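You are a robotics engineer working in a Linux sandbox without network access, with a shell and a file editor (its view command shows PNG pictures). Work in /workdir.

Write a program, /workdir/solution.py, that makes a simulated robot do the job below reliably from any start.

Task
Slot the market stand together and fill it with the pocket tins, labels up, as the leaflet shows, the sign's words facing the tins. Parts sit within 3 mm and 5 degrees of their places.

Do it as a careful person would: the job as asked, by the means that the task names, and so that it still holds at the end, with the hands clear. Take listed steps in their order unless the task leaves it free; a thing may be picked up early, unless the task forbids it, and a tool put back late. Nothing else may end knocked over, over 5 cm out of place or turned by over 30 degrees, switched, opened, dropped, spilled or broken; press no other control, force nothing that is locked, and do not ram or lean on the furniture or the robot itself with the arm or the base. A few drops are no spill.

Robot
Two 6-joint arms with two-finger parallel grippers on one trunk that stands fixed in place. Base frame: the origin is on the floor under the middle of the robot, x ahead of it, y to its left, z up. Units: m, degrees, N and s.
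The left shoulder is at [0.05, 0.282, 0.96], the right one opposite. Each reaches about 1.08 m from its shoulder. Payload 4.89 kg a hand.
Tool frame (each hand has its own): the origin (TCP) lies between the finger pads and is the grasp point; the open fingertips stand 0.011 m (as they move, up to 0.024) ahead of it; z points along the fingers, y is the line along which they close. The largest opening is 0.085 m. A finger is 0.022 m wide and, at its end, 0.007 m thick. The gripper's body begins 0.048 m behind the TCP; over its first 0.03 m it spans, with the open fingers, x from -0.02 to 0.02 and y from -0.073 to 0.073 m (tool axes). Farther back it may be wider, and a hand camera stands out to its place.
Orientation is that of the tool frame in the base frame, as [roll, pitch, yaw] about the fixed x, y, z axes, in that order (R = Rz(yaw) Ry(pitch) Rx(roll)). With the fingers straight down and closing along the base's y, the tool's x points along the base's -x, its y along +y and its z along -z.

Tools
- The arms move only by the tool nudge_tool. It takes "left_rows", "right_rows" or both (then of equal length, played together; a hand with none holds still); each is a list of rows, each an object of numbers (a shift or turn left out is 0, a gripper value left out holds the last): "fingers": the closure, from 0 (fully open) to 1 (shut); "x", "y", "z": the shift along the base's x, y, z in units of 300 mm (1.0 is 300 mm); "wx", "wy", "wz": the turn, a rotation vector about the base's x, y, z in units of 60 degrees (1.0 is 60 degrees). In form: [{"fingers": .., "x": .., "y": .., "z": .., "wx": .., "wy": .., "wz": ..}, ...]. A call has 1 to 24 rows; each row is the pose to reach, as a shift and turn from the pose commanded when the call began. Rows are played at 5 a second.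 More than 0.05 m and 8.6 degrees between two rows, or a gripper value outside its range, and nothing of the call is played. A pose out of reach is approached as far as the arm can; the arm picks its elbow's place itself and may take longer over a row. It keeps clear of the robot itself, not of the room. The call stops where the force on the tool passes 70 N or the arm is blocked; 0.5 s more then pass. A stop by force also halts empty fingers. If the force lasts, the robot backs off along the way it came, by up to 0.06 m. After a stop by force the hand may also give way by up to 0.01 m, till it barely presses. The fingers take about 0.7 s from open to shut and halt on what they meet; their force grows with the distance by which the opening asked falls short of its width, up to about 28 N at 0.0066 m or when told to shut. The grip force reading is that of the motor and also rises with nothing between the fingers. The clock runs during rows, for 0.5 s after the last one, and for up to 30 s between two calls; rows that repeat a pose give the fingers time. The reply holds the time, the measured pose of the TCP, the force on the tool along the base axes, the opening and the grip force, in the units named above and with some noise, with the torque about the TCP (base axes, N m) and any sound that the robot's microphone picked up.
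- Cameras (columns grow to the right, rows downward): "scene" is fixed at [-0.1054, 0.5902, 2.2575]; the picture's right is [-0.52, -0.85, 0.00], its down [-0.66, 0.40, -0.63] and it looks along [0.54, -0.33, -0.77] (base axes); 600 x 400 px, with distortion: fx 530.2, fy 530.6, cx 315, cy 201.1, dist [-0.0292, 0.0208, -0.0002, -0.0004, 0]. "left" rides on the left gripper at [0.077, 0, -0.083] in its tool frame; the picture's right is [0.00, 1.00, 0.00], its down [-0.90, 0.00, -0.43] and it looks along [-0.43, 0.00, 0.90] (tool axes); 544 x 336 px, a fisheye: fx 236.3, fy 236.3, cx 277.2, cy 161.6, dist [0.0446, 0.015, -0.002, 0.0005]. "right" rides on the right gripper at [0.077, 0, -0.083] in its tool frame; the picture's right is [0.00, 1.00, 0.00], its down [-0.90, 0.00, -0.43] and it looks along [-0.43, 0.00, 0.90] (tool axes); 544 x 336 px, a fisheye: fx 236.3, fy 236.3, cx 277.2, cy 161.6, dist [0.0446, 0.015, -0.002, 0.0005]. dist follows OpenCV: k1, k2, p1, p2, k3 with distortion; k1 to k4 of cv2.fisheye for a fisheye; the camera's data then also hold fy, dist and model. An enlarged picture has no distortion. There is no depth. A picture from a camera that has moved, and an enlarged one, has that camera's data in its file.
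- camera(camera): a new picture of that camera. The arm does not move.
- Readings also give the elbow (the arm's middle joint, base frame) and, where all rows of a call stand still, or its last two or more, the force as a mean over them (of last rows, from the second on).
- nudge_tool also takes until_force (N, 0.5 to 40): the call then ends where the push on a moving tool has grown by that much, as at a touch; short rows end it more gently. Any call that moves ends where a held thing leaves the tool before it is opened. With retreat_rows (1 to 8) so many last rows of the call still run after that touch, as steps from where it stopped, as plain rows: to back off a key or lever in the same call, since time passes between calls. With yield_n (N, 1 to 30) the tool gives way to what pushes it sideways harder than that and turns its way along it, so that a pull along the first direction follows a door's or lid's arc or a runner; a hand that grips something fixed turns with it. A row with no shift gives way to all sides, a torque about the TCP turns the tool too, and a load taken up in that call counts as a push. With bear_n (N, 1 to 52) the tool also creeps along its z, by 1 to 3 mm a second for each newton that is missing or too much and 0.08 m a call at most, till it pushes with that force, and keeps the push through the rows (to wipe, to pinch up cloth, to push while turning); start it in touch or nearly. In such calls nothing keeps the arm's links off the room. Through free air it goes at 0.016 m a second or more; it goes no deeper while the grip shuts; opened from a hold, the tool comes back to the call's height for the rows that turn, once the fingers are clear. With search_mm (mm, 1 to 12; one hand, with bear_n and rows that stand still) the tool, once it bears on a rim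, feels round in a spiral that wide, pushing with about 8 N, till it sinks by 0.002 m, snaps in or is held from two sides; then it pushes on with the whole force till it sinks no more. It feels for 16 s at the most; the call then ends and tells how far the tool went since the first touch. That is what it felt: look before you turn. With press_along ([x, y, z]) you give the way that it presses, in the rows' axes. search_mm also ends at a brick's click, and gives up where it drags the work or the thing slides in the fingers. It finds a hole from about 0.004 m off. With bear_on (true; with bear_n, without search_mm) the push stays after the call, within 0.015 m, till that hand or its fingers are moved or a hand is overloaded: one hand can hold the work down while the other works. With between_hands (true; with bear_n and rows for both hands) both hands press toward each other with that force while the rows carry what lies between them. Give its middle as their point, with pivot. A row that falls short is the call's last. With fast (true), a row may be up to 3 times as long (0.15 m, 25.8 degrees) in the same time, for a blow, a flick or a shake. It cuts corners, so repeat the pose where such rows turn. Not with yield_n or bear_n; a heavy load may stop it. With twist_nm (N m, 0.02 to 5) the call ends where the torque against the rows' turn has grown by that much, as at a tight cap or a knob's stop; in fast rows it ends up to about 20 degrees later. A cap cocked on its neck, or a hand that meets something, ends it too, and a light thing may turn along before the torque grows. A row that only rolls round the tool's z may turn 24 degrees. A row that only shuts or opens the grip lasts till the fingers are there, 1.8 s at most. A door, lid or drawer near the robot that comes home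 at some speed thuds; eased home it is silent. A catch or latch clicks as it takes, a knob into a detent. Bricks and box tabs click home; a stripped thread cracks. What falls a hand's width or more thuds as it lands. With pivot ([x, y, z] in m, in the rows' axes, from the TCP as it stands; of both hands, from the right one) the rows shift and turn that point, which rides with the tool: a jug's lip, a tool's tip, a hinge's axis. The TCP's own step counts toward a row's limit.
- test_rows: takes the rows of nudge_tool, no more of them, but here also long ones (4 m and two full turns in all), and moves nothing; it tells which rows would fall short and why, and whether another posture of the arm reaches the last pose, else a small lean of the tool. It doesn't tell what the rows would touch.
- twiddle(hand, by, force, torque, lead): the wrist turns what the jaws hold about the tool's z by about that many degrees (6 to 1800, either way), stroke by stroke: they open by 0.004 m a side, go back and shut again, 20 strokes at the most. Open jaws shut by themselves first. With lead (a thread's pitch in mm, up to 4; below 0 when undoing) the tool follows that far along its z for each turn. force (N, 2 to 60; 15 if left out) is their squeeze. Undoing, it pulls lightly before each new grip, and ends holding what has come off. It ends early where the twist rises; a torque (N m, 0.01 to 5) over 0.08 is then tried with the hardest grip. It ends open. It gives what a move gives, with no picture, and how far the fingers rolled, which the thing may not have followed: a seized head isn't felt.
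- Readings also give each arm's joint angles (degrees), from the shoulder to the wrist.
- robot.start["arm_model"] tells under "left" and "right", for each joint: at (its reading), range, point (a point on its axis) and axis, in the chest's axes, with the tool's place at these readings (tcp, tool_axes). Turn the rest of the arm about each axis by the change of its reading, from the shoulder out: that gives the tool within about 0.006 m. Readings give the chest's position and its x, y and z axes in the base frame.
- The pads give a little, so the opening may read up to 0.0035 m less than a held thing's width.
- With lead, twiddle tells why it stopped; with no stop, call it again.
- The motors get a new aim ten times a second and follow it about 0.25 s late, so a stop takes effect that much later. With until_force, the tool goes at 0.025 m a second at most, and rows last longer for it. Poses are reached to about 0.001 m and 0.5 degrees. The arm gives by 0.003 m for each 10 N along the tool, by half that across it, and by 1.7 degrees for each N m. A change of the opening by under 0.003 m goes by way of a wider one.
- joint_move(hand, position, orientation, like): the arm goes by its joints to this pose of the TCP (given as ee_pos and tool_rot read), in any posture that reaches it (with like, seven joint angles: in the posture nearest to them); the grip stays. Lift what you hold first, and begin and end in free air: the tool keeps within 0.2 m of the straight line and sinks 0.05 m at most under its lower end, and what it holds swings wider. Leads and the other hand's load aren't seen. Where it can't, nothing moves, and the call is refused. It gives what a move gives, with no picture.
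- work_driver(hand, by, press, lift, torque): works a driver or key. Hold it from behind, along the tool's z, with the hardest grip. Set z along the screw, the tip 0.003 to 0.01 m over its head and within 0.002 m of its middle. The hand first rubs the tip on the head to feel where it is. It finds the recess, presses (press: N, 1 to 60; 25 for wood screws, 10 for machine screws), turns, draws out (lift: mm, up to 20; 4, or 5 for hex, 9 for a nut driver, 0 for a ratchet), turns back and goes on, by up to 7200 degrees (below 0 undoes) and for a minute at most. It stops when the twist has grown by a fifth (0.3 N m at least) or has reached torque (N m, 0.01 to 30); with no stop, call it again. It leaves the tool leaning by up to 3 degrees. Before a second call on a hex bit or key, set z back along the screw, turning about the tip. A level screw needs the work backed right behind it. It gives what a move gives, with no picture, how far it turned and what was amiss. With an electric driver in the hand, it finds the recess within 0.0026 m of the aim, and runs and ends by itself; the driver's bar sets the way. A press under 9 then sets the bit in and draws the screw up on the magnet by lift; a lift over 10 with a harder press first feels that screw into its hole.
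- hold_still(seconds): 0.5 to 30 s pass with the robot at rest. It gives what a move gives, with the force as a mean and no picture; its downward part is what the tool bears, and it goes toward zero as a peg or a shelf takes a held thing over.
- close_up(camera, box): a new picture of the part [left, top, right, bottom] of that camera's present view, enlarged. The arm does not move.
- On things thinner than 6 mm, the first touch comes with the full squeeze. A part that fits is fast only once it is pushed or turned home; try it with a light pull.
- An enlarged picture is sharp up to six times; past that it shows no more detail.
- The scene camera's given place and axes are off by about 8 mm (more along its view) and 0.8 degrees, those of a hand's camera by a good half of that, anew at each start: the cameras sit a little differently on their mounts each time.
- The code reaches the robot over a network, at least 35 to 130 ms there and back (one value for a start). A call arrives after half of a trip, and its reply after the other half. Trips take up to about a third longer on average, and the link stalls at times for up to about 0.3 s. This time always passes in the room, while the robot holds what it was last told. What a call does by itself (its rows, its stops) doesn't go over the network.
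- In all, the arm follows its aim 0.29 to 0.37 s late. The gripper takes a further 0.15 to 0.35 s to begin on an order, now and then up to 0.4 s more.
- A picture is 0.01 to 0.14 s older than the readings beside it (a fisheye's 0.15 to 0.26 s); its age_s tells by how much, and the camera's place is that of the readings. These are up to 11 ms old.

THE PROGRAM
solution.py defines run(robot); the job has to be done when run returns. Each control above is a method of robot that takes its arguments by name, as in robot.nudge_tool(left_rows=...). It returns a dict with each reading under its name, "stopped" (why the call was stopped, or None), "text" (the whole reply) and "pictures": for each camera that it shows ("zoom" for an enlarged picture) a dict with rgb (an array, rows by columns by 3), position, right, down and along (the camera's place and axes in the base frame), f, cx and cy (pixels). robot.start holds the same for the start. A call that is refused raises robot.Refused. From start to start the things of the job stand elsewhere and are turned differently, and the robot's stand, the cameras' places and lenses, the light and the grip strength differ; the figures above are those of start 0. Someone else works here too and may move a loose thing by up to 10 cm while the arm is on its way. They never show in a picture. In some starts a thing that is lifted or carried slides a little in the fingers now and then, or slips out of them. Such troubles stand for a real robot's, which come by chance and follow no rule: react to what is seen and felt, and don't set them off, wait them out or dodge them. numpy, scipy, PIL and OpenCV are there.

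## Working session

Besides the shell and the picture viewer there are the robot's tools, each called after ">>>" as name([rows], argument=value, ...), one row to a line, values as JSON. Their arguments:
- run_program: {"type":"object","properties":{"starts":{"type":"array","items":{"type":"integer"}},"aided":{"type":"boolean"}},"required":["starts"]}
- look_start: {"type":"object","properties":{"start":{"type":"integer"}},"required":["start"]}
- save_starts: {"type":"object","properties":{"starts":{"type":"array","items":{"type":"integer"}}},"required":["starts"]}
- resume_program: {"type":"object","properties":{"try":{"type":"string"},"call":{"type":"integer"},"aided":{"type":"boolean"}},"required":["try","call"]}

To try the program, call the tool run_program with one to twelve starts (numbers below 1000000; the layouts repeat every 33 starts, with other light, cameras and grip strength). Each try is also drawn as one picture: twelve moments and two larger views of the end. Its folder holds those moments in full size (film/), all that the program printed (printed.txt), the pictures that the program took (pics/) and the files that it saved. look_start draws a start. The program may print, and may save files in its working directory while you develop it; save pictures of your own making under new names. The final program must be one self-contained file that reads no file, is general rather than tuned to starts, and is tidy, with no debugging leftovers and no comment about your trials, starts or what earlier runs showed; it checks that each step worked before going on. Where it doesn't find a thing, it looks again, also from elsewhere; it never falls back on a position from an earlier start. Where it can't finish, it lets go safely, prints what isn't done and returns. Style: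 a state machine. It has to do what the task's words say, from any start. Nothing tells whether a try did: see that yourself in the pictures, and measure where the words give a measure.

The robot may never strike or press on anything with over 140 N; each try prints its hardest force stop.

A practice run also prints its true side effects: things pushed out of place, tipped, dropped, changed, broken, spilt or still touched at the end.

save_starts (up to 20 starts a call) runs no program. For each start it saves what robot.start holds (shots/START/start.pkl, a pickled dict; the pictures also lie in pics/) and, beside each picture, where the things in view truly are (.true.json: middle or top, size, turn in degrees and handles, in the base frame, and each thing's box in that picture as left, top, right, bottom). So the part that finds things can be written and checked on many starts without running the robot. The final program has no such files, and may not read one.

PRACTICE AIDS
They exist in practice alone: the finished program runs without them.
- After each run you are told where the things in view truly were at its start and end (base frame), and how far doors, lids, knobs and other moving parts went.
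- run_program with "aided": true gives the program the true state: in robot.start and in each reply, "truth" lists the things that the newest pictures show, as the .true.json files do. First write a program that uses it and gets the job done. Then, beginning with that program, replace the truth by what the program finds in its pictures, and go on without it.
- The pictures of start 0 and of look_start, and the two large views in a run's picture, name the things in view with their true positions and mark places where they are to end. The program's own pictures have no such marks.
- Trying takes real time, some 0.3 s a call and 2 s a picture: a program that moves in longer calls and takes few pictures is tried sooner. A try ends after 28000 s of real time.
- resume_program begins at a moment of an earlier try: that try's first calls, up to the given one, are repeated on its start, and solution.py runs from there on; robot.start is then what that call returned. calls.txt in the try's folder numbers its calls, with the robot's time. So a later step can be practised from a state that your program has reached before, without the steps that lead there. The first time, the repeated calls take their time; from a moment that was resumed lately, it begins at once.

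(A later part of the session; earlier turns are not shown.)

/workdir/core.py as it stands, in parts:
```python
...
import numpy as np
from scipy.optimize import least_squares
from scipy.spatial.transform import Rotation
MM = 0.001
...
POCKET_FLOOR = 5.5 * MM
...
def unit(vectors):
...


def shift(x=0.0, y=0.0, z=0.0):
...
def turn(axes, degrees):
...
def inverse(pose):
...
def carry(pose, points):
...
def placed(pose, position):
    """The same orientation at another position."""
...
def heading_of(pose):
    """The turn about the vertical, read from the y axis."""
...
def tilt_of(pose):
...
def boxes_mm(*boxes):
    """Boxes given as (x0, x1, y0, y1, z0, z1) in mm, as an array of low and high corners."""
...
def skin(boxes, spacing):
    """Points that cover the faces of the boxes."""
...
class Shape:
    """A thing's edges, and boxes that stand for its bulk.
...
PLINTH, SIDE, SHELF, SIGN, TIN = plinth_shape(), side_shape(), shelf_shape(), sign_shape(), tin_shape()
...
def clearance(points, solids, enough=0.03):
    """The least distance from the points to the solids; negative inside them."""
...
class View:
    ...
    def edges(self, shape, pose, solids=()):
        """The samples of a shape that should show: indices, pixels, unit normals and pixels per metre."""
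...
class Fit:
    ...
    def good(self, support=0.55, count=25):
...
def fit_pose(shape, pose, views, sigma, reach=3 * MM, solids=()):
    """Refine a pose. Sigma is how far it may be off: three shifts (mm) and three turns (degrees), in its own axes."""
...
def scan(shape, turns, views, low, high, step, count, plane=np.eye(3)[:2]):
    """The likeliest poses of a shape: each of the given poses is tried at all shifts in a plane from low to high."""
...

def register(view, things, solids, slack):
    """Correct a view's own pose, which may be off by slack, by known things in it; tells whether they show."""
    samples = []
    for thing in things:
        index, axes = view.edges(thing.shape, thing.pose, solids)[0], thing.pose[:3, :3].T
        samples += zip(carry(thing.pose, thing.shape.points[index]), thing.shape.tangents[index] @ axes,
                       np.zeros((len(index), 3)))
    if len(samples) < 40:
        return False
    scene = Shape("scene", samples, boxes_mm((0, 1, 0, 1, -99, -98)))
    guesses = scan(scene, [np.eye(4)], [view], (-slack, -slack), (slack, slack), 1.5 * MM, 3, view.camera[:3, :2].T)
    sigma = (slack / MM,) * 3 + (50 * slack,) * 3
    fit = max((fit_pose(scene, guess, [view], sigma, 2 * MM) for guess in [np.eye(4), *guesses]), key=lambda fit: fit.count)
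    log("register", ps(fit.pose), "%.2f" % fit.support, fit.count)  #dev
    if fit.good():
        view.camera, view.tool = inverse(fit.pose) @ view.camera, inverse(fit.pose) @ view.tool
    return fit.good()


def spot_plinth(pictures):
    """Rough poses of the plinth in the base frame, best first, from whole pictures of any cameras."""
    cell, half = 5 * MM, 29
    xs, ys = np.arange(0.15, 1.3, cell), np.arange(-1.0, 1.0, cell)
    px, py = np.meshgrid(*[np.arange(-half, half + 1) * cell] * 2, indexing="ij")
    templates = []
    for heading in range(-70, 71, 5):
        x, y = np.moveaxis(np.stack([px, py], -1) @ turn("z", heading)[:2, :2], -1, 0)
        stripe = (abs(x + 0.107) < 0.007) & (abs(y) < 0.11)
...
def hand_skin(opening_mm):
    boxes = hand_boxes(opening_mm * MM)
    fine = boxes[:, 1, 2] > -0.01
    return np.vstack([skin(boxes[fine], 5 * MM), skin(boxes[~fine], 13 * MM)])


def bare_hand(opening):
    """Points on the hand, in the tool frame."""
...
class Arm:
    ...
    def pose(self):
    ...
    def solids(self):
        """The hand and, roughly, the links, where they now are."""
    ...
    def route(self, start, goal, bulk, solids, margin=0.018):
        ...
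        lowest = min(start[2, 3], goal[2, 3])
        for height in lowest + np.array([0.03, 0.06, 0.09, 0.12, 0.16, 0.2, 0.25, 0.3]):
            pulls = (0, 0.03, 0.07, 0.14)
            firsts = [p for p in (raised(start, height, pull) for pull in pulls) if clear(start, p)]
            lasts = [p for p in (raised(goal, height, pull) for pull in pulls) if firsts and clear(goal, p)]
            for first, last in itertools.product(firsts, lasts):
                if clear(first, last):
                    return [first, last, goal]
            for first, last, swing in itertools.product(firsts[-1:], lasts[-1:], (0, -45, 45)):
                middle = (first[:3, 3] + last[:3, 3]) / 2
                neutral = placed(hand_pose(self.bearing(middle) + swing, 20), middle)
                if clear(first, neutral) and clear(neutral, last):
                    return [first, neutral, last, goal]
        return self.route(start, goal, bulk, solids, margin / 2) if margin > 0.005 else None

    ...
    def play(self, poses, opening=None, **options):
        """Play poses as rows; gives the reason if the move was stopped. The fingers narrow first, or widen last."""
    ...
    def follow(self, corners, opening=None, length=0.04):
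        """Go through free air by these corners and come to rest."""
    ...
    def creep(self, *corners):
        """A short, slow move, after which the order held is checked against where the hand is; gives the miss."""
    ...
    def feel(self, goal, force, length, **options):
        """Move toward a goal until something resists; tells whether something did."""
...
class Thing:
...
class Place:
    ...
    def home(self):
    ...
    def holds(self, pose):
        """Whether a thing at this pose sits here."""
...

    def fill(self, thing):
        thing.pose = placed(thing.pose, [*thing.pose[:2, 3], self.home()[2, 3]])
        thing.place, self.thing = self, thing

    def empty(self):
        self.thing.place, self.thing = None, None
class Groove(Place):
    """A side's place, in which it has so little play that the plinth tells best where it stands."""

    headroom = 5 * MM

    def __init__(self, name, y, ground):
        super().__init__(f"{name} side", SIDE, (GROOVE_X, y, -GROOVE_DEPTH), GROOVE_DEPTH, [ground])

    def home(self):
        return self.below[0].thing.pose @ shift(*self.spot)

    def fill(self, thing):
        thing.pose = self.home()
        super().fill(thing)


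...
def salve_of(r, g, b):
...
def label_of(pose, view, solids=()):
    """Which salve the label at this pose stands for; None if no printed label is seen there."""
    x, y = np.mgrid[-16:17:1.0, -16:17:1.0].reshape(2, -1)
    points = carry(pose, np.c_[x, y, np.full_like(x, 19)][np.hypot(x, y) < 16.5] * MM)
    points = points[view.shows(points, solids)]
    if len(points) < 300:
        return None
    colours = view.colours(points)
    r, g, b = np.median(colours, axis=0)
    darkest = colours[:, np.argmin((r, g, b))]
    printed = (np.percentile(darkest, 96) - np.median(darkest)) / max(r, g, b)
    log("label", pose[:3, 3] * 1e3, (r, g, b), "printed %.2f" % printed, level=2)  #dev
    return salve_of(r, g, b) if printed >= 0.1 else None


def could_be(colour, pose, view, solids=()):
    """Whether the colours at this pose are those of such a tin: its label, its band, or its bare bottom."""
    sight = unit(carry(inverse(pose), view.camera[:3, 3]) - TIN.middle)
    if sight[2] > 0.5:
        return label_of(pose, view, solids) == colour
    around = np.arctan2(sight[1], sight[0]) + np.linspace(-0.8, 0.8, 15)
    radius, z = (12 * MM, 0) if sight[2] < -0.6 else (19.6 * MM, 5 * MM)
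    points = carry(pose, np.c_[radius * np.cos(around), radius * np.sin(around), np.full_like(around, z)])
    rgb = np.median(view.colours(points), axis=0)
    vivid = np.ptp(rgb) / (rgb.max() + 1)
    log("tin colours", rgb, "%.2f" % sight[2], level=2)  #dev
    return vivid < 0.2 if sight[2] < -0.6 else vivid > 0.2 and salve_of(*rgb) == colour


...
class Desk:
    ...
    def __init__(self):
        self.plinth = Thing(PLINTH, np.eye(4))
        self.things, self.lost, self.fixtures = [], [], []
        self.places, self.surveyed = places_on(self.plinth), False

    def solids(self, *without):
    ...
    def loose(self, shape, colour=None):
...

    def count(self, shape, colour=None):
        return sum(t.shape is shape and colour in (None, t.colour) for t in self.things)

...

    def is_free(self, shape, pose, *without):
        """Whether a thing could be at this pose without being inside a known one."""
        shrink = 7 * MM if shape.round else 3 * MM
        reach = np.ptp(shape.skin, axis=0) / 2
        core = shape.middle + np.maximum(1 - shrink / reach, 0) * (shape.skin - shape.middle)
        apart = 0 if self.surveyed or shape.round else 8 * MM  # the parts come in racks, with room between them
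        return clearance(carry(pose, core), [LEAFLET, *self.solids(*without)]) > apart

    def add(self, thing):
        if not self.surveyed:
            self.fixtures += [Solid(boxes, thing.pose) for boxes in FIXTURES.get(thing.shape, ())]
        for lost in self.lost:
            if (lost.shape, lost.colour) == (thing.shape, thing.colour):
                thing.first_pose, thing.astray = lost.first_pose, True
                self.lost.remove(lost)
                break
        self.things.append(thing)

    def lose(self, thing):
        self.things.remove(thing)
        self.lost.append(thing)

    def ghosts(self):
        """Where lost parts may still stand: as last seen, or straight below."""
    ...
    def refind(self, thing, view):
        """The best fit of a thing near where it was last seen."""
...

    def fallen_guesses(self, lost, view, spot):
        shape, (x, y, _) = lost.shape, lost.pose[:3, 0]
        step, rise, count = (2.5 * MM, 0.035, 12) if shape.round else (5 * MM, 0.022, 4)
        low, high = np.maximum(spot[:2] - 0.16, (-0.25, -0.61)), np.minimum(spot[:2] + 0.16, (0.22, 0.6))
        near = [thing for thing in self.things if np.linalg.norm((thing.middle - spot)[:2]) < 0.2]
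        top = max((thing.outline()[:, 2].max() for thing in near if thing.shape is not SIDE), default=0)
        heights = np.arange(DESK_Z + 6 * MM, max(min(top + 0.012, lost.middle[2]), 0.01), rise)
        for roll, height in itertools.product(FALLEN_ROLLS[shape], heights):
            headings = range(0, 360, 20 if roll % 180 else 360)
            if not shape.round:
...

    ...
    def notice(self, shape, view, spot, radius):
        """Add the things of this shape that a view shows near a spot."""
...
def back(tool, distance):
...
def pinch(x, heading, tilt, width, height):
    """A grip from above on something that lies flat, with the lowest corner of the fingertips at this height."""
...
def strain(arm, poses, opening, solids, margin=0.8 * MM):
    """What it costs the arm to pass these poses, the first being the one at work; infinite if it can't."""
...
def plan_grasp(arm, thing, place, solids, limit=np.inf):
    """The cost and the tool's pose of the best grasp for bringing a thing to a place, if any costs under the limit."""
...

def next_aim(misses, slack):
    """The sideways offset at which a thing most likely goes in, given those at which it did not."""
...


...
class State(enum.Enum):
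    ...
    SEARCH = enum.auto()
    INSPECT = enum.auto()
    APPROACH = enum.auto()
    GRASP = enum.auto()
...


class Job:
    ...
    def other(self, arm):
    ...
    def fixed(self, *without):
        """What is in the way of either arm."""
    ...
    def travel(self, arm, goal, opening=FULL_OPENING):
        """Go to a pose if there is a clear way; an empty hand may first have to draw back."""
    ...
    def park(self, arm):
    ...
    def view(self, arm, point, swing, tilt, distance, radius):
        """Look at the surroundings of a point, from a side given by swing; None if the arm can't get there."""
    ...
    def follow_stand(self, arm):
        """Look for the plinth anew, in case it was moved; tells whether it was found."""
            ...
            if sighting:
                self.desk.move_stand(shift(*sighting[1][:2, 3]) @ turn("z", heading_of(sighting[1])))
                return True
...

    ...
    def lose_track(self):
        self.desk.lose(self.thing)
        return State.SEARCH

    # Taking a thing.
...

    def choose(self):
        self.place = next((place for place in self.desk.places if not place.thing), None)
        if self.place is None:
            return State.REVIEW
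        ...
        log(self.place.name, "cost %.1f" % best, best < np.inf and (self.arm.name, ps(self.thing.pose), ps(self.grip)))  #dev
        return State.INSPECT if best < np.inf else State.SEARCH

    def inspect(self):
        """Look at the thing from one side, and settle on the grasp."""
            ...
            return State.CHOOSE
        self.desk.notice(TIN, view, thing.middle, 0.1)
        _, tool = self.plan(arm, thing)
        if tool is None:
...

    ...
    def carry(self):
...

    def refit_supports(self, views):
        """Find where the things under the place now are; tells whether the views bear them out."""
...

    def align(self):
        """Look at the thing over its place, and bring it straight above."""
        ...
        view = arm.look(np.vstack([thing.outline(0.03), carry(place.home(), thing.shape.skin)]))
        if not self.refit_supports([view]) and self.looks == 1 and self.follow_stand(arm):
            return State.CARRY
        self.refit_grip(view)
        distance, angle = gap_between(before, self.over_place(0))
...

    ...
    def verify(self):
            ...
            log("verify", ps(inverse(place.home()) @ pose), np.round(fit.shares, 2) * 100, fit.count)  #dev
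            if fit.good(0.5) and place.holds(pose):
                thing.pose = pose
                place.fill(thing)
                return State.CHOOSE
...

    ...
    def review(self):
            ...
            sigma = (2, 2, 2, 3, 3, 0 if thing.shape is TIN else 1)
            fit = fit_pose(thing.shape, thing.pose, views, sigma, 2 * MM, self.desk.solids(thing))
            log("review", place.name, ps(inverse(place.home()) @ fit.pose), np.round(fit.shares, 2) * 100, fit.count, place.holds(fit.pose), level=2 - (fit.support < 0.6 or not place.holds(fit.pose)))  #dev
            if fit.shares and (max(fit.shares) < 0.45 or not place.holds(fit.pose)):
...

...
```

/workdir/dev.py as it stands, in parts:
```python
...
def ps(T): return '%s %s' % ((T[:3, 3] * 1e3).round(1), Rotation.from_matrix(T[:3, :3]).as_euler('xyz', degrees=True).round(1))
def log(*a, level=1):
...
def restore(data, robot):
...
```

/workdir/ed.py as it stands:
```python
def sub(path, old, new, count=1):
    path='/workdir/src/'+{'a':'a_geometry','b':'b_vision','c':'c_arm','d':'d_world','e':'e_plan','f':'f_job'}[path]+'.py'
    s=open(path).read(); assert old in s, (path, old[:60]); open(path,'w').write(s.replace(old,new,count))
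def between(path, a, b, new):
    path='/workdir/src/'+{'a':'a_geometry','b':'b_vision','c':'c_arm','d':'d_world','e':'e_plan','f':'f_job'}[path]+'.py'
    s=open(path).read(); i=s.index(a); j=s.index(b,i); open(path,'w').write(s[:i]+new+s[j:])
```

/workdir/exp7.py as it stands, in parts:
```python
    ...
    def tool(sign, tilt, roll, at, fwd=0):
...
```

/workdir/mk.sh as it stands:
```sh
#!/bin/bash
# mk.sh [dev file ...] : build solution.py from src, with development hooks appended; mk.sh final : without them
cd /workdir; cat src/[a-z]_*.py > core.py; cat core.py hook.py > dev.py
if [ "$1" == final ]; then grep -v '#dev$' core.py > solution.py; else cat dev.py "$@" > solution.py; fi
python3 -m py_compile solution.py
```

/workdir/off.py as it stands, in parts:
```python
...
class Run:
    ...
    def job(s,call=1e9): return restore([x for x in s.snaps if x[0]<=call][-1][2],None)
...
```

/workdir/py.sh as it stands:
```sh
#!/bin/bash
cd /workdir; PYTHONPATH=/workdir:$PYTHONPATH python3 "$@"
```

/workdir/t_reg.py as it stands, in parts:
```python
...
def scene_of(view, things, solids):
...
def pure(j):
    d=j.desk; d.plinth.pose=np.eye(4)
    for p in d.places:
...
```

```bash
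cd /workdir && cp -r src src_031 && cat > _e.py <<'EOF'
from ed import *
sub('a','from scipy.optimize','from scipy.ndimage import median_filter\nfrom scipy.optimize')
# label
between('d','''    printed = (np.percentile(darkest, 96)''','''def could_be''','''    white = np.percentile(darkest, 96) - np.median(darkest)
    lettering = np.percentile(darkest - median_filter(darkest, 13), 90)
    log("label", pose[:3, 3] * 1e3, (r, g, b), "printed %.2f %.3f" % (white / max(r, g, b), lettering / max(r, g, b)), level=2)  #dev
    return salve_of(r, g, b) if white > 0.2 * max(r, g, b) and lettering > 0.04 * max(r, g, b) else None


''')
# lose only what is then missing
between('d','''    def count(self, shape''','''    def is_free''','''    def lacks(self, shape, colour=None):
        """Whether fewer such things are known than there are places for them."""
        return (sum((thing.shape, thing.colour) == (shape, colour) for thing in self.things)
                < sum((place.shape, place.colour) == (shape, colour) for place in self.places))

    def missing(self):
        return {place.shape for place in self.places if self.lacks(place.shape, place.colour)}

    def move_stand(self, pose):
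        """The plinth is at this pose, and what is on it has gone along."""
        self.plinth.pose = shift(*pose[:2, 3]) @ turn("z", heading_of(pose))
        for place in self.places:
            if place.thing:
                place.thing.pose = place.home()

''')
sub('d','''                thing.first_pose, thing.astray = lost.first_pose, True
''','''                thing.first_pose, thing.failed, thing.astray = lost.first_pose, lost.failed, True
''')
sub('d','''        self.things.remove(thing)
        self.lost.append(thing)
''','''        self.things.remove(thing)
        if self.lacks(thing.shape, thing.colour):
            self.lost.append(thing)
''')
sub('f','''        self.desk.lose(self.thing)
        return State.SEARCH
''','''        self.desk.lose(self.thing)
        return State.SEARCH if self.thing in self.desk.lost else State.CHOOSE
''')
sub('f','''self.desk.move_stand(shift(*sighting[1][:2, 3]) @ turn("z", heading_of(sighting[1])))''','''self.desk.move_stand(sighting[1])''')
# homes
sub('d','''        thing.pose = placed(thing.pose, [*thing.pose[:2, 3], self.home()[2, 3]])
        thing.place, self.thing = self, thing
''','''        thing.pose, thing.place, self.thing = self.home(), self, thing
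''')
sub('d','''    """A side's place, in which it has so little play that the plinth tells best where it stands."""
''','''    """A side's place in the plinth."""
''')
sub('d','''
    def fill(self, thing):
        thing.pose = self.home()
        super().fill(thing)
''','')
sub('f','''            if fit.good(0.5) and place.holds(pose):
                thing.pose = pose
''','''            if fit.good(0.5) and place.holds(pose):
''')
sub('f','''views, sigma, 2 * MM, self.desk.solids(thing))
            log("review"''','''views, sigma, 3 * MM, self.desk.solids(thing))
            log("review"''')
# knuckles
sub('c','''    fine = boxes[:, 1, 2] > -0.01
    return np.vstack([skin(boxes[fine], 5 * MM), skin(boxes[~fine], 13 * MM)])''','''    fine = boxes[:, 1, 2] > -0.04  # the fingers and their links, which must not straddle a thin board
    return np.vstack([skin(boxes[fine], 5.5 * MM), skin(boxes[~fine], 13 * MM)])''')
# routes
sub('c','''for first, last, swing in itertools.product(firsts[-1:], lasts[-1:], (0, -45, 45)):''','''for (first, last), swing in itertools.product(zip(firsts, lasts), (0, -45, 45)):''')
# register
between('b','def register(','def spot_plinth','''def fit_together(view, things, solids, slack, plane):
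    """How things that stand together are displaced, by up to slack in a plane; None if too little of them is in view."""
    samples = []
    for thing in things:
        index, axes = view.edges(thing.shape, thing.pose, solids)[0], thing.pose[:3, :3].T
        samples += zip(carry(thing.pose, thing.shape.points[index]), thing.shape.tangents[index] @ axes,
                       np.zeros((len(index), 3)))
    if len(samples) < 40:
        return None
    scene = Shape("scene", samples, boxes_mm((0, 1, 0, 1, -99, -98)))
    guesses = [np.eye(4), *scan(scene, [np.eye(4)], [view], (-slack, -slack), (slack, slack), 1.5 * MM, 3, plane)]
    sigma = (slack / MM,) * 3 + (50 * slack,) * 3
    return max((fit_pose(scene, guess, [view], sigma, 2 * MM) for guess in guesses), key=lambda fit: fit.count)


def register(view, things, solids, slack):
    """Correct a view's own pose, which may be off by slack, by known things in it; tells whether they show."""
    fit = fit_together(view, things, solids, slack, view.camera[:3, :2].T)
    log("register", fit and (ps(fit.pose), "%.2f" % fit.support, fit.count))  #dev
    if not fit or not fit.good():
        return False
    view.camera, view.tool = inverse(fit.pose) @ view.camera, inverse(fit.pose) @ view.tool
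    return True


''')
EOF
python3 _e.py && ./mk.sh && cat > _t.py <<'EOF'
from t_reg import *
for name in sorted(glob.glob('runs/031*')):
    R=Run(name[5:]); print(name[5:])
    seen=set()
    for k,(c,st,data) in enumerate(R.snaps):
        if st!='ALIGN': continue
        j=restore(data,None)
        if j.place.shape.name not in sys.argv[1] or j.place.name in seen: continue
        seen.add(j.place.name)
        i=next(i for i in range(c+1,len(R.calls)) if R.calls[i][0]=='close_up'); v=R.view(i)
        j.thing.pose=v.tool@inverse(j.grip)
        pure(j); solids=j.desk.solids()
        sc=scene_of(v,j.desk.stand,solids); home=j.place.home()[:3,3]
        out=[]
        for sig in ((4,4,4,.2,.2,.2),(2,2,0.5,.1,.1,.3),(2,2,0,0,0,.3)):
          gs=[np.eye(4)]+scan(sc,[np.eye(4)],[v],(-.005,-.005),(.005,.005),1.5*MM,3)
          f=max((fit_pose(sc,g,[v],sig,2*MM) for g in gs),key=lambda f:f.count)
          out.append('%.2f %s %5.1f'%(f.support,(carry(f.pose,home)-home)*1e3,heading_of(f.pose)))
        cc=next(s for s in R.snaps[k:] if s[1]=='RELEASE'); j3=restore(cc[2],None); went=j3.arm.pose@inverse(j3.grip)
        print('  %-13s %5s n%3d'%(j.place.name,j.arm.name,len(sc.points)),' | '.join(out),'went',(went[:3,3]-home)*1e3)
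EOF
./py.sh _t.py side,sign
```

```text
031_start300
  left side     right n 74 0.97 [-0.6 -0.5 -0.4]  -0.0 | 0.97 [-0.7 -0.5 -0.2]   0.0 | 0.97 [-1.1 -0.4 -0. ]   0.0 went [-0.3 -0.1 -0.2]
  right side    right n 64 0.94 [-0.7 -0.6 -0.2]   0.0 | 0.94 [-0.7 -0.6 -0.1]   0.1 | 0.95 [-0.8 -0.6 -0. ]   0.0 went [-0.8 -0.4 -0.1]
  sign           left n800 0.74 [0.5 0.2 0.2]  -0.1 | 0.73 [0.5 0.2 0.1]  -0.1 | 0.71 [0.6 0.2 0. ]  -0.1 went [ 0.4  4.2 12.4]
031_start301
  left side     right n103 0.93 [ 0.4 -0.9 -0.1]  -0.0 | 0.92 [ 0.2 -0.9 -0.1]   0.0 | 0.90 [-0.1 -0.8 -0. ]   0.1 went [-0.  -0.9  0.3]
  right side    right n 68 0.94 [-0.9 -0.8 -0. ]   0.1 | 0.94 [-0.8 -0.8 -0.1]   0.1 | 0.96 [-0.9 -0.8 -0. ]   0.1 went [-0.5 -1.  -0. ]
  sign           left n876 0.78 [ 0.4 -0.4  0.4]  -0.2 | 0.78 [ 0.4 -0.4  0.2]  -0.2 | 0.78 [ 0.5 -0.6  0. ]  -0.2 went [ 0.7  2.4 12.4]
031_start302
  left side      left n 71 1.00 [-0.3  0.3 -0.5]   0.0 | 1.00 [-0.6  0.4 -0.3]   0.0 | 1.00 [-1.2  0.5 -0. ]   0.1 went [-0.3 -0.1  0.1]
  right side     left n 65 0.97 [-0.   0.5  0.2]   0.0 | 0.97 [0.2 0.5 0.1]   0.1 | 0.97 [0.4 0.6 0. ]   0.1 went [ 0.3 -0.3 -0. ]
  sign           left n931 0.89 [-0.1  0.1 -0.1]   0.0 | 0.89 [-0.1  0.1 -0. ]   0.0 | 0.89 [-0.1  0.1 -0. ]   0.1 went [-0.2  3.  12. ]
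031_start303
  left side     right n102 0.74 [-1.1  2.3 -0.1]  -0.0 | 0.74 [-1.1  2.3 -0.1]  -0.0 | 0.74 [-1.3  2.3 -0. ]  -0.0 went [-0.8  2.4  0.5]
  right side    right n 70 0.97 [ 1.4  1.8 -0.1]   0.0 | 0.97 [ 1.2  1.8 -0. ]  -0.0 | 0.97 [ 1.2  1.8 -0. ]  -0.0 went [0.1 2.  0.1]
  sign           left n605 0.84 [0.2 0.7 0.4]   0.2 | 0.83 [0.2 0.6 0.2]   0.2 | 0.82 [ 0.4  0.3 -0. ]   0.2 went [ 0.6  4.5 11.2]
031_start304
  left side     right n 74 1.00 [-0.9  1.5 -1.2]  -0.0 | 0.99 [-2.2  1.6 -0.5]   0.1 | 0.73 [-2.8  1.5 -0. ]   0.1 went [-1.   1.1 -0. ]
  right side    right n 68 0.96 [0.7 1.1 0.2]  -0.0 | 0.94 [0.8 1.1 0.1]   0.0 | 0.94 [0.9 1.  0. ]   0.0 went [-0.9  1.2 -0.1]
  sign           left n866 0.82 [-0.1 -0.7  0.2]  -0.0 | 0.82 [-0.  -0.7  0.1]   0.0 | 0.82 [-0. -1.  0.]  -0.0 went [ 0.2  3.6 11.2]
031_start305
  left side     right n 75 0.96 [-0.3  0.2 -0.3]   0.0 | 0.96 [-0.4  0.2 -0.2]   0.0 | 0.96 [-0.7  0.2 -0. ]   0.0 went [-0.4  0.9  0.1]
  right side    right n 69 0.94 [-0.2  0.4 -0.3]  -0.0 | 0.91 [-0.4  0.4 -0.2]  -0.0 | 0.93 [-0.6  0.3 -0. ]  -0.1 went [-0.   0.4  0.5]
  sign           left n927 0.81 [ 0.8 -0.9  0.2]  -0.2 | 0.81 [ 0.8 -0.9  0.1]  -0.2 | 0.80 [ 0.8 -1.2  0. ]  -0.2 went [ 1.   3.4 21.8]
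031_start306
  left side     right n 59 1.00 [ 0.3 -2.5  0.2]   0.0 | 1.00 [ 0.4 -2.5  0.2]   0.0 | 1.00 [ 1.  -2.6  0. ]  -0.1 went [ 1.3 -2.1  0.2]
  right side    right n 67 0.94 [-1.5 -1.9 -0.5]   0.0 | 0.95 [-1.6 -1.9 -0.3]   0.0 | 0.94 [-2.  -1.9 -0. ]  -0.0 went [-1.1 -2.2 -0.8]
  sign           left n874 0.75 [ 0.6 -0.6 -0.7]  -0.1 | 0.74 [ 0.6 -0.5 -0.5]  -0.1 | 0.74 [ 0.5 -0.3 -0. ]  -0.1 went [-0.7  3.7 12.5]
031_start307
  left side     right n 70 1.00 [-0.1 -0.6 -0.3]  -0.0 | 1.00 [-0.2 -0.6 -0.2]  -0.0 | 0.99 [-0.5 -0.6 -0. ]  -0.0 went [ 0.  -0.2 -0.1]
  right side    right n 70 0.93 [-0.7 -0.4 -0.5]   0.0 | 0.94 [-0.8 -0.4 -0.2]   0.0 | 0.96 [-1.2 -0.4 -0. ]  -0.0 went [-1.  -0.3  0.5]
  sign           left n890 0.79 [-0.5  0.5  0.3]   0.0 | 0.79 [-0.5  0.3  0.3]   0.0 | 0.75 [-0.4 -0.4  0. ]   0.0 went [ 0.2  4.6 20.2]
031_start308
  left side     right n 71 0.99 [-0.9  1.4 -0. ]  -0.0 | 0.99 [-0.8  1.4 -0.1]  -0.1 | 0.99 [-0.9  1.4 -0. ]  -0.0 went [-0.4  1.7 -0.3]
  right side    right n 70 0.91 [ 0.8  1.  -0.6]   0.0 | 0.90 [ 0.4  1.  -0.3]  -0.1 | 0.91 [-0.1  0.9 -0. ]  -0.1 went [ 0.4  1.2 -0.3]
  sign           left n853 0.81 [ 0.7 -1.3 -0.3]  -0.2 | 0.77 [ 0.7 -1.4 -0.3]  -0.2 | 0.76 [ 0.7 -1.1 -0. ]  -0.2 went [ 0.6  4.2 11.3]
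031_start309
  left side     right n 65 0.95 [ 0.4 -1.6  0.2]  -0.0 | 0.95 [ 0.6 -1.6  0.1]  -0.0 | 0.95 [ 0.9 -1.6  0. ]  -0.0 went [ 0.9 -1.5 -0.1]
  right side    right n 78 0.92 [-1.4 -1.   0.2]  -0.0 | 0.94 [-1.  -0.9  0. ]   0.0 | 0.94 [-1.  -0.9  0. ]   0.0 went [-0.1 -1.3  1.3]
031_start310
  left side     right n 76 0.99 [-1.3  0.8 -0.2]  -0.1 | 0.99 [-1.4  0.8 -0.1]  -0.1 | 1.00 [-1.7  0.9 -0. ]  -0.0 went [-1.4  1.2  0.2]
  right side    right n 64 0.95 [-0.   0.4 -0. ]   0.0 | 0.95 [ 0.   0.4 -0. ]   0.1 | 0.95 [ 0.   0.4 -0. ]   0.1 went [0.  0.5 0.1]
031_start311
  left side     right n 77 1.00 [-0.8  0.1 -0. ]  -0.0 | 1.00 [-0.7  0.1 -0.1]  -0.1 | 1.00 [-0.9  0.1 -0. ]  -0.0 went [-0.9 -0.1 -0.2]
  right side    right n 64 0.98 [-1.1 -0.1  0.2]   0.0 | 0.98 [-0.8 -0.1  0.1]   0.1 | 0.98 [-0.7 -0.   0. ]   0.1 went [-0.2  0.   0.3]
  sign          right n1108 0.81 [-1.6  1.2  0.5]   0.1 | 0.81 [-1.6  1.1  0.2]   0.1 | 0.81 [-1.5  1.1  0. ]   0.0 went [-1.  -3.5 11.8]
```

```bash
cd /workdir && cat > _t.py <<'EOF'
from t_reg import *
rows=[]
for name in sorted(glob.glob('runs/031*')+glob.glob('runs/030*')):
    R=Run(name[5:])
    seen=set()
    for k,(c,st,data) in enumerate(R.snaps):
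        if st!='ALIGN': continue
        j=restore(data,None)
        if j.place.shape.name not in sys.argv[1] or j.place.name in seen or j.place.name=='rest': continue
        seen.add(j.place.name)
        i=next(i for i in range(c+1,len(R.calls)) if R.calls[i][0]=='close_up'); v=R.view(i)
        j.thing.pose=v.tool@inverse(j.grip)
        pure(j); solids=j.desk.solids()
        try: sc=scene_of(v,j.desk.stand,solids)
        except: continue
        home=j.place.home()[:3,3]
        out=[]
        for sig in ((5,5,5,.25,.25,.25),(2,2,2,.2,.2,.3),(1,1,1,.2,.2,.3)):
          gs=scan(sc,[np.eye(4)],[v],(-.005,-.005),(.005,.005),1.5*MM,3)
          f0=fit_pose(sc,np.eye(4),[v],sig,2*MM)
          f=max((fit_pose(sc,g,[v],sig,2*MM) for g in gs),key=lambda f:f.count,default=f0)
          if f.count<1.15*f0.count: f=f0
          out.append('%.2f%s %s %5.1f'%(f.support,' *'[f is not f0],(carry(f.pose,home)-home)*1e3,heading_of(f.pose)))
        cc=next((s for s in R.snaps[k:] if s[1]=='RELEASE'),None)
        if not cc: continue
        j3=restore(cc[2],None); went=j3.arm.pose@inverse(j3.grip)
        if len(sc.points)<180: print(name[-3:],'%-13s %5s n%3d'%(j.place.name,j.arm.name,len(sc.points)),' | '.join(out),'went',(went[:3,3]-home)*1e3)
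EOF
./py.sh _t.py shelf
```

```text
Traceback (most recent call last):
  File "/workdir/_t.py", line 13, in <module>
    pure(j); solids=j.desk.solids()
    ~~~~^^^
  File "/workdir/t_reg.py", line 11, in pure
    if p.thing: p.thing.pose=p.home()
                             ~~~~~~^^
  File "/workdir/dev.py", line 908, in home
    x, y, _ = points[1] - points[0]
              ~~~~~~^^^
IndexError: list index out of range
```

```bash
cd /workdir && sed -i 's/^    d=j.desk; d.plinth.pose=np.eye(4)/    d=j.desk; d.plinth.pose=np.eye(4)\n    for p in d.places[:2]: p.__class__=Groove/' t_reg.py && ./py.sh _t.py shelf
```

```text
200 lowest shelf   left n162 0.85  [-0.  -0.3  0.3]  -0.0 | 0.84  [-0.  -0.3  0.3]  -0.0 | 0.86  [-0.1 -0.3  0.3]  -0.0 went [-0.8 -0.8 -0.2]
201 lowest shelf   left n141 0.88  [ 0.9  0.3 -1.6]  -0.0 | 0.87  [ 0.9  0.3 -1.5]  -0.0 | 0.84  [ 0.8  0.3 -1.2]  -0.0 went [-0.1 -0.4 -0.3]
202 lowest shelf  right n157 0.87  [-0.8 -0.6 -0.4]  -0.1 | 0.87  [-0.8 -0.5 -0.4]  -0.1 | 0.88  [-0.8 -0.5 -0.4]  -0.2 went [ 0.5  3.2 12.7]
202 top shelf      left n 14 0.86  [-0.3 -0.3 -1. ]   0.0 | 0.86  [-0.5 -0.  -0.8]   0.1 | 0.86  [-0.5  0.1 -0.5]   0.1 went [ 1.1  0.9 -0.2]
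204 lowest shelf   left n148 0.91  [-0.1  0.1  0.2]  -0.0 | 0.91  [-0.1  0.1  0.2]  -0.0 | 0.91  [-0.1  0.1  0.1]  -0.0 went [ 0.2 -0.2  0.1]
204 top shelf      left n 44 0.63  [0.3 0.7 0.1]  -0.0 | 0.63  [0.3 0.6 0.1]  -0.0 | 0.63  [0.3 0.6 0. ]  -0.0 went [0.2 0.2 0.3]
300 lowest shelf   left n131 0.91  [ 0.3 -0.6  0.3]  -0.0 | 0.91  [ 0.3 -0.6  0.3]  -0.0 | 0.91  [ 0.3 -0.6  0.2]  -0.0 went [-0.5 -1.1 -0.3]
300 top shelf      left n159 0.77  [ 0.8 -0.5 -0.1]  -0.2 | 0.77  [ 0.8 -0.5 -0.1]  -0.2 | 0.78  [ 0.7 -0.5 -0.2]  -0.2 went [ 1.1  0.5 -0.1]
301 lowest shelf   left n162 0.88  [ 0.2 -0.3  0.2]  -0.0 | 0.88  [ 0.2 -0.3  0.2]  -0.0 | 0.88  [ 0.2 -0.3  0.2]  -0.0 went [ 0.4 -1.3  0.1]
301 top shelf      left n 60 0.82  [ 0.3 -0.5 -0.7]  -0.1 | 0.78  [ 0.4 -0.5 -0.5]  -0.2 | 0.82  [ 0.4 -0.2 -0.5]  -0.1 went [ 0.2 -0.5  0.1]
302 lowest shelf   left n149 0.86  [0.3 0.2 0.1]  -0.1 | 0.86  [0.3 0.2 0.1]  -0.1 | 0.85  [0.3 0.2 0.1]  -0.1 went [-0.5  0.2 -0.4]
303 lowest shelf   left n141 0.91  [ 0.4 -0.6  1. ]  -0.0 | 0.92  [ 0.4 -0.6  1. ]  -0.0 | 0.92  [ 0.4 -0.5  0.9]  -0.0 went [-0.3 -0.2  0.1]
304 lowest shelf   left n135 0.90  [0.7 0.5 0.2]  -0.2 | 0.93  [0.7 0.5 0.2]  -0.2 | 0.92  [0.6 0.5 0.2]  -0.2 went [-0.5  0.6 -0.1]
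304 top shelf      left n  9 0.00  [ 0.  -0.  -0.2]  -0.0 | 0.00  [ 0.  -0.  -0.1]   0.0 | 0.00  [ 0. -0. -0.]   0.0 went [ 0.4  0.8 -0. ]
305 lowest shelf   left n106 0.83  [ 0.9 -0.2  0.3]  -0.2 | 0.83  [ 0.8 -0.2  0.3]  -0.2 | 0.83  [ 0.8 -0.2  0.3]  -0.2 went [ 0.5 -0.   0.1]
305 middle shelf   left n 32 0.77  [ 0.5 -0.6  0.2]  -0.0 | 0.69  [ 0.2 -0.   0. ]   0.0 | 0.69  [ 0.1  0.  -0. ]   0.0 went [ 0.5 -0.   0.2]
306 lowest shelf   left n163 0.92  [0.2 0.1 0.5]  -0.0 | 0.92  [0.2 0.1 0.4]  -0.0 | 0.92  [0.2 0.1 0.4]  -0.0 went [ 0.8 -1.1  0.3]
306 top shelf      left n176 0.73  [ 0.9  0.2 -0.2]  -0.1 | 0.73  [ 0.9  0.2 -0.2]  -0.1 | 0.75  [ 0.9  0.2 -0.2]  -0.1 went [-0.1 -1.6 -0.2]
307 lowest shelf   left n136 0.78  [-0.4  0.8  0.2]  -0.1 | 0.78  [-0.4  0.8  0.2]  -0.1 | 0.78  [-0.4  0.8  0.1]  -0.1 went [-0.9 -0.2 -0.3]
307 middle shelf   left n 60 0.85  [-1.1  0.6  0.2]  -0.0 | 0.81  [-1.1  0.3  0.2]   0.0 | 0.83  [-0.9  0.   0.1]   0.0 went [-0.8  0.1 -0.1]
308 lowest shelf   left n145 0.89  [ 0.2 -0.1  0.3]  -0.2 | 0.89  [ 0.1 -0.1  0.3]  -0.2 | 0.90  [ 0.1 -0.1  0.3]  -0.2 went [ 0.1 -0.2 -0.1]
308 top shelf      left n  8 0.00  [ 0.   0.  -0.8]   0.0 | 0.00  [ 0.   0.  -0.7]   0.0 | 0.00  [ 0.1  0.  -0.4]   0.0 went [0.8 0.4 0.2]
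309 lowest shelf   left n111 0.88  [ 0.   0.2 -0.5]  -0.0 | 0.88  [-0.   0.2 -0.5]  -0.0 | 0.89  [-0.   0.2 -0.4]  -0.0 went [ 0.8 -0.7 -0.8]
309 middle shelf   left n 33 0.82  [ 0.4 -1.2 -0.4]  -0.0 | 0.82  [-0.1 -0.3 -0.2]  -0.0 | 0.82  [-0.1 -0.1 -0.2]  -0.0 went [ 0.2 -1.4 -0.5]
310 lowest shelf   left n141 0.89  [ 1.  -0.7  0. ]  -0.1 | 0.89  [ 0.9 -0.7  0. ]  -0.1 | 0.88  [ 0.9 -0.7  0. ]  -0.1 went [ 0.6 -1.  -0.1]
311 lowest shelf  right n160 0.85  [ 0.6 -0.2 -0.7]   0.0 | 0.84  [ 0.6 -0.3 -0.7]   0.1 | 0.87  [ 0.5 -0.3 -0.5]   0.1 went [-0.7  0.5 -0.1]
```

```bash
cd /workdir && cat > _e.py <<'EOF'
from ed import *
sub('b','''    guesses = [np.eye(4), *scan(scene, [np.eye(4)], [view], (-slack, -slack), (slack, slack), 1.5 * MM, 3, plane)]
    sigma = (slack / MM,) * 3 + (50 * slack,) * 3
    return max((fit_pose(scene, guess, [view], sigma, 2 * MM) for guess in guesses), key=lambda fit: fit.count)
''','''    guesses = [np.eye(4), *scan(scene, [np.eye(4)], [view], (-slack, -slack), (slack, slack), 1.5 * MM, 3, plane)]
    fits = [fit_pose(scene, guess, [view], (slack / MM,) * 3 + (50 * slack,) * 3, 2 * MM) for guess in guesses]
    return max(fits, key=lambda fit: fit.count * (1.1 if fit is fits[0] else 1))
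''')
sub('d','''        self.plinth = Thing(PLINTH, np.eye(4))
''','''        self.plinth = Thing(PLINTH, np.eye(4))
        self.anchor = self.plinth.pose  # where the plinth is; an arm at work may see it a little beside that
''')
sub('f','''                self.desk.move_stand(sighting[1])
''','''                self.desk.move_stand(sighting[1])
                self.desk.anchor = self.desk.plinth.pose
''')
between('f','''    def refit_supports(''','''    def align(''','''    def refit_stand(self, view):
        """Put the stand where a view has it, which makes up for the arm's own error; false if it seems to be gone."""
        fit = fit_together(view, self.desk.stand, self.desk.solids(), 5 * MM, np.eye(3)[:2])
        log("stand", fit and (ps(fit.pose), "%.2f" % fit.support, fit.count))  #dev
        if fit and fit.good():
            self.desk.move_stand(fit.pose @ self.desk.plinth.pose)
        return not fit or fit.good(0.5, 20)

    def refit_supports(self, views):
        """Find how the things under the place sit within their play."""
        for support in (below.thing for below in self.place.below):
            sigma = (1, 1, 0, 0.4, 0, 0.2) if support.shape is SIDE else (1, 1, 0, 0, 0, 0.3)
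            fit = fit_pose(support.shape, support.pose, views, sigma, 2 * MM, self.desk.solids(support))
            log("  support", ps(inverse(support.pose) @ fit.pose), np.round(fit.shares, 2) * 100, fit.count)  #dev
            if fit.good() and support is not self.desk.plinth:
                support.pose = fit.pose

''')
sub('f','''        if not self.refit_supports([view]) and self.looks == 1 and self.follow_stand(arm):
            return State.CARRY
''','''        if place.below and not self.refit_stand(view) and self.looks == 1 and self.follow_stand(arm):
            return State.CARRY
        self.refit_supports([view])
''')
sub('f','''    def choose(self):
''','''    def choose(self):
        self.desk.move_stand(self.desk.anchor)
''')
# neighbours
sub('f','''        self.desk.notice(TIN, view, thing.middle, 0.1)
''','''        self.desk.check_neighbours(thing, view)
''')
sub('d','''    def fallen_guesses(''','''    def check_neighbours(self, thing, view):
        """Make sure of the tins that lie beside a thing, where the fingers have to go."""
        for tin in self.loose(TIN):
            if tin is not thing and clearance(carry(tin.pose, TIN.skin), [thing.solid], 0.05) < 0.05:
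                fit = self.refind(tin, view)
                log("neighbour", ps(inverse(tin.pose) @ fit.pose), "%.2f" % fit.support, fit.count, level=2)  #dev
                if fit.good(0.7, 35) and could_be(tin.colour, fit.pose, view):
                    tin.pose = fit.pose
        self.notice(TIN, view, thing.middle, 0.1)

    def fallen_guesses(''')
# drag
sub('e','''def next_aim(''','''def drags(arms, shelf, place, solids):
    """Ways to pull a shelf to where it can be grasped, with shut fingers in a pocket: the arm, the tool's pose, the shift."""
    ways = [shelf.pose[:3, :2] @ (x, y) for x, y in itertools.product((0, -0.03, 0.03), (-0.02, 0.02, -0.04, 0.04, 0))]
    for way in sorted(filter(np.any, ways), key=np.linalg.norm):
        moved = Thing(SHELF, shift(*way) @ shelf.pose)
        if clearance(carry(shift(z=2 * MM) @ moved.pose, SHELF.skin), solids) < 0:
            continue
        if all(plan_grasp(arm, moved, place, solids)[1] is None for arm in arms):
            continue
        way = way + 0.01 * unit(way)  # the fingers first cross the pocket
        for tilt, heading, arm in itertools.product((0, 15, 30), range(0, 360, 45), arms):
            tool = shelf.pose @ pinch(0, heading, tilt, 0, POCKET_FLOOR / MM + 1)
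            if strain(arm, [tool, shift(*way) @ tool, back(tool, 0.05)], 0, solids, 3 * MM) < np.inf:
                yield arm, tool, way


def next_aim(''')
sub('f','''    INSPECT = enum.auto()
''','''    DRAG = enum.auto()
    INSPECT = enum.auto()
''')
sub('f','''        return State.INSPECT if best < np.inf else State.SEARCH

''','''        if best < np.inf:
            return State.INSPECT
        return State.DRAG if self.place.shape is SHELF and self.place.tries % 2 else State.SEARCH

    def drag(self):
        """Pull a shelf into the open that lies too close to something else to be grasped."""
        arms = [arm for arm in self.arms if arm.calibrated]
        for shelf in self.desk.loose(SHELF):
            for arm, tool, way in drags(arms, shelf, self.place, self.fixed(shelf)) if tilt_of(shelf.pose) < 20 else ():
                self.arm, self.thing = arm, shelf
                self.park(self.other(arm))
                if self.travel(arm, back(tool, 0.05), 0):
                    arm.feel(shift(z=-4 * MM) @ tool, 2.5, 0.003)
                    log("drag", arm.name, way * 1e3, ps(inverse(shelf.pose) @ arm.pose), arm.force)  #dev
                    arm.creep(shift(z=MM) @ arm.pose)
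                    arm.feel(shift(*way) @ arm.target, 5, 0.004)
                    arm.follow([back(arm.target, 0.05)], length=0.015)
                    return self.lose_track()
        return State.SEARCH

''')
EOF
python3 _e.py && ./mk.sh && cat > _t.py <<'EOF'
from off import *
import time
R=Run('031_start309')
j=R.job(149); t=j.desk.loose(SHELF)[0]
t0=time.time()
for arm,tool,way in itertools.islice(drags(j.arms,t,j.place,j.fixed(t)),4): print(arm.name,ps(tool),way*1e3,time.time()-t0)
print(len(bare_hand(.06)))
EOF
./py.sh _t.py; cat exp9.py; timeout 500 ./py.sh t_plan.py 0 8 12 5 14 | tail -40
```

```text
left [-34.5 234.3  25.7] [179.9  -0.1  45.5] [-0.3 30.  -0. ] 1.1620001792907715
left [-34.5 234.3  25.7] [179.9   0.   90.5] [-0.3 30.  -0. ] 1.1643643379211426
left [-34.5 234.3  25.7] [179.9   0.1 135.5] [-0.3 30.  -0. ] 1.1667194366455078
left [-34.5 234.3  25.7] [-180.     0.1 -179.5] [-0.3 30.  -0. ] 1.1701171398162842
2030
# drop things in mid-carry, once for each of some places
DROPS = {}
places_on0 = places_on
def places_on(plinth):
    return [p for p in places_on0(plinth) if p.shape is not TIN or p.name.endswith('1') and p.colour != 'lavender']
Job.review = lambda self: State.FINISH
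carry0, play0 = Job.carry, Arm.play
ARMED = []
def carry_(job):
    if not DROPS:
        DROPS['rng'] = rng = np.random.default_rng(int(abs(job.robot.start['left_ee_pos'][0]) * 1e6) + SEED)
        for group in WHICH: DROPS[rng.choice(group)] = True
    rng, arm, thing = DROPS['rng'], job.arm, job.thing
    if DROPS.pop(job.place.name, None):
        job.park(job.other(arm))
        if thing.shape is TIN and rng.random() < 0.8:
            at = np.array([-0.03, np.copysign(0.22, thing.pose[1, 3]), 0.05]) * (1, 1, 1); at[1] = -0.24
            for tilt in (-95, -85, -75, -65):
                goal = next((g for h in (0.05, 0.08, 0.11) for g in (placed(hand_pose(arm.bearing(at) + s, tilt), [*at[:2], h]) for s in (90, -90, 135, -135, 180)) if arm.room(g, job.bulk(arm), job.obstacles(arm))[1] > 0.008), None)
                if goal is not None and job.travel(arm, goal): break
            ARMED.append((job, 0)); arm.follow([arm.target] * 2)
        ARMED.append((job, 0.25 + 0.75 * rng.random()))
    return carry0(job)
def play_(arm, poses, opening=None, **k):
    if ARMED and ARMED[0][0].arm is arm and not k:
        job, share = ARMED.pop(); n = max(3, int(share * len(poses))); poses = ([poses[0]] * 3 + poses)[:n + 3]
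        play0(arm, poses, job.thing.shape.width(job.grip) + 0.03); play0(arm, [poses[-1]] * 3, 0)
        log('DROP', job.place.name, ps(arm.pose @ inverse(job.grip)), level=0)
        return 'the held thing left the tool'
    return play0(arm, poses, opening, **k)
Job.carry, Arm.play = carry_, play_
SEED = 0
WHICH = [['left side', 'right side'], ['lowest shelf', 'middle shelf', 'top shelf'], ['calendula tin 1'], ['comfrey tin 1'], ['sign']]
  comfrey tin 3     right 0.4+0.1 from [  86. -248.] off [-2. -2. 31.] head 45->15 tilt 15 lean 0 spare 0.054 0.104 route 3 0.3s
  lavender tin 1    right 0.1+0.0 from [-171. -104.] off [-6. -2. 32.] head 15->30 tilt 30 lean 0 spare 0.335 0.057 route 3 1.5s
  lavender tin 2    right 0.5+0.1 from [ -31. -168.] off [-3. -2. 32.] head 30->30 tilt 20 lean 0 spare 0.185 0.044 route 3 0.7s
  lavender tin 3    right 0.0+0.2 from [  83. -308.] off [-3.  0. 31.] head 0->15 tilt 15 lean 0 spare 0.076 0.045 route 3 0.2s
  sign              left  0.2+20.7 from [-28. 177.] off [-100.    0.   58.] head -2->-90 tilt 55 lean 8 spare 0.307 0.006 route 3 4.8s

start 5 15
  left side         left  5.1+0.3 from [  -1. -370.] off [25.  0. 58.] head 0->-0 tilt 15 lean 0 spare 0.067 0.395 route 3 0.3s
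  right side        left  0.8+0.4 from [  -1. -422.] off [25.  0. 58.] head 0->-0 tilt 25 lean 0 spare 0.041 0.302 route 3 0.1s
  lowest shelf      left  0.1+0.5 from [-22. 392.] off [ 0.  0. 16.] head -1->-90 tilt 0 lean 0 spare 0.454 0.366 route 3 0.1s
  middle shelf      left  0.0+0.5 from [-23. 315.] off [ 0.  0. 16.] head -1->-90 tilt 0 lean 0 spare 0.455 0.314 route 3 0.2s
  top shelf         left  3.3+0.6 from [-24. 236.] off [ 0.  0. 16.] head -1->-90 tilt 0 lean 0 spare 0.443 0.259 route 3 0.3s
  calendula tin 1   left  0.1+0.1 from [-176.  -90.] off [-2.  0. 31.] head -60->-30 tilt 10 lean 0 spare 0.429 0.446 route 3 0.4s
  calendula tin 2   left  0.0+0.1 from [ -85. -311.] off [-2.  0. 31.] head -60->-30 tilt 10 lean 0 spare 0.188 0.409 route 3 0.3s
  calendula tin 3   left  0.1+0.2 from [  -4. -252.] off [-2.  0. 31.] head -45->-30 tilt 10 lean 0 spare 0.189 0.368 route 3 0.3s
  comfrey tin 1     left  0.0+0.0 from [-187. -247.] off [-2.  0. 31.] head -60->-30 tilt 10 lean 0 spare 0.297 0.389 route 3 0.4s
  comfrey tin 2     left  0.0+0.1 from [-148. -176.] off [-2.  0. 31.] head -60->-30 tilt 10 lean 0 spare 0.339 0.356 route 3 0.4s
  comfrey tin 3     left  0.0+0.1 from [-158. -346.] off [-2.  0. 31.] head -60->-30 tilt 10 lean 0 spare 0.193 0.319 route 3 0.3s
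  lavender tin 1    left  0.0+0.4 from [ -85. -252.] off [-2.  0. 31.] head -60->0 tilt 10 lean 0 spare 0.239 0.326 route 3 0.5s
  lavender tin 2    left  0.3+0.0 from [  -5. -192.] off [-2.  0. 31.] head -60->-30 tilt 10 lean 0 spare 0.235 0.301 route 3 0.3s
  lavender tin 3    left  0.0+0.1 from [  76. -312.] off [-2. -0. 31.] head -45->-30 tilt 10 lean 0 spare 0.091 0.267 route 3 0.3s
  sign              left  0.6+0.6 from [-25. 166.] off [ 0.  0. 30.] head -1->-90 tilt 0 lean 0 spare 0.421 0.213 route 3 0.1s

start 14 15
  left side         right 4.6+0.4 from [   2. -377.] off [25.  0. 58.] head 0->-0 tilt 15 lean 0 spare 0.461 0.308 route 3 0.2s
  right side        right 0.1+0.2 from [   2. -429.] off [25.  0. 58.] head 0->-0 tilt 15 lean 0 spare 0.450 0.416 route 3 0.0s
  lowest shelf      right 0.5+0.5 from [-14. 389.] off [ 0.  0. 16.] head 1->90 tilt 0 lean 0 spare 0.079 0.395 route 3 0.2s
  middle shelf      right 0.5+0.6 from [-11. 311.] off [ 0.  0. 16.] head 1->90 tilt 0 lean 0 spare 0.140 0.340 route 3 0.2s
  top shelf         right 2.6+0.6 from [-10. 233.] off [ 0.  0. 16.] head 1->90 tilt 0 lean 0 spare 0.199 0.283 route 3 0.3s
  calendula tin 1   right 0.4+0.1 from [  -1. -259.] off [-0.  2. 31.] head -30->30 tilt 10 lean 0 spare 0.469 0.401 route 3 0.4s
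  calendula tin 2   right 0.0+0.1 from [ -16. -203.] off [-2.  1. 31.] head 15->30 tilt 10 lean 0 spare 0.485 0.438 route 3 0.3s
  calendula tin 3   right 1.1+0.0 from [-152. -343.] off [-1. -2. 31.] head 105->30 tilt 10 lean 0 spare 0.566 0.471 route 3 0.2s
  comfrey tin 1     right 0.4+0.1 from [  78. -259.] off [-2.  0. 31.] head 45->30 tilt 10 lean 0 spare 0.385 0.349 route 3 0.7s
  comfrey tin 2     right 1.3+0.1 from [-186. -161.] off [ 2.  1. 31.] head -105->30 tilt 10 lean 0 spare 0.561 0.383 route 3 0.3s
  comfrey tin 3     right 1.4+0.0 from [-187. -264.] off [ 3.  0. 31.] head -135->30 tilt 15 lean 0 spare 0.566 0.435 route 3 0.2s
  lavender tin 1    right 0.0+0.0 from [  78. -319.] off [-1.  1. 31.] head 0->30 tilt 10 lean 0 spare 0.398 0.294 route 3 0.4s
  lavender tin 2    right 0.3+0.0 from [ -90. -170.] off [-2. -0. 31.] head 45->30 tilt 10 lean 0 spare 0.544 0.325 route 3 0.3s
  lavender tin 3    right 0.1+0.4 from [-111. -243.] off [-1.  0. 30.] head 15->-15 tilt 5 lean 0 spare 0.566 0.323 route 3 0.3s
  sign              right 0.8+1.2 from [ -8. 163.] off [-40.   0.  30.] head 1->-90 tilt 20 lean 0 spare 0.334 0.171 route 3 1.2s
```

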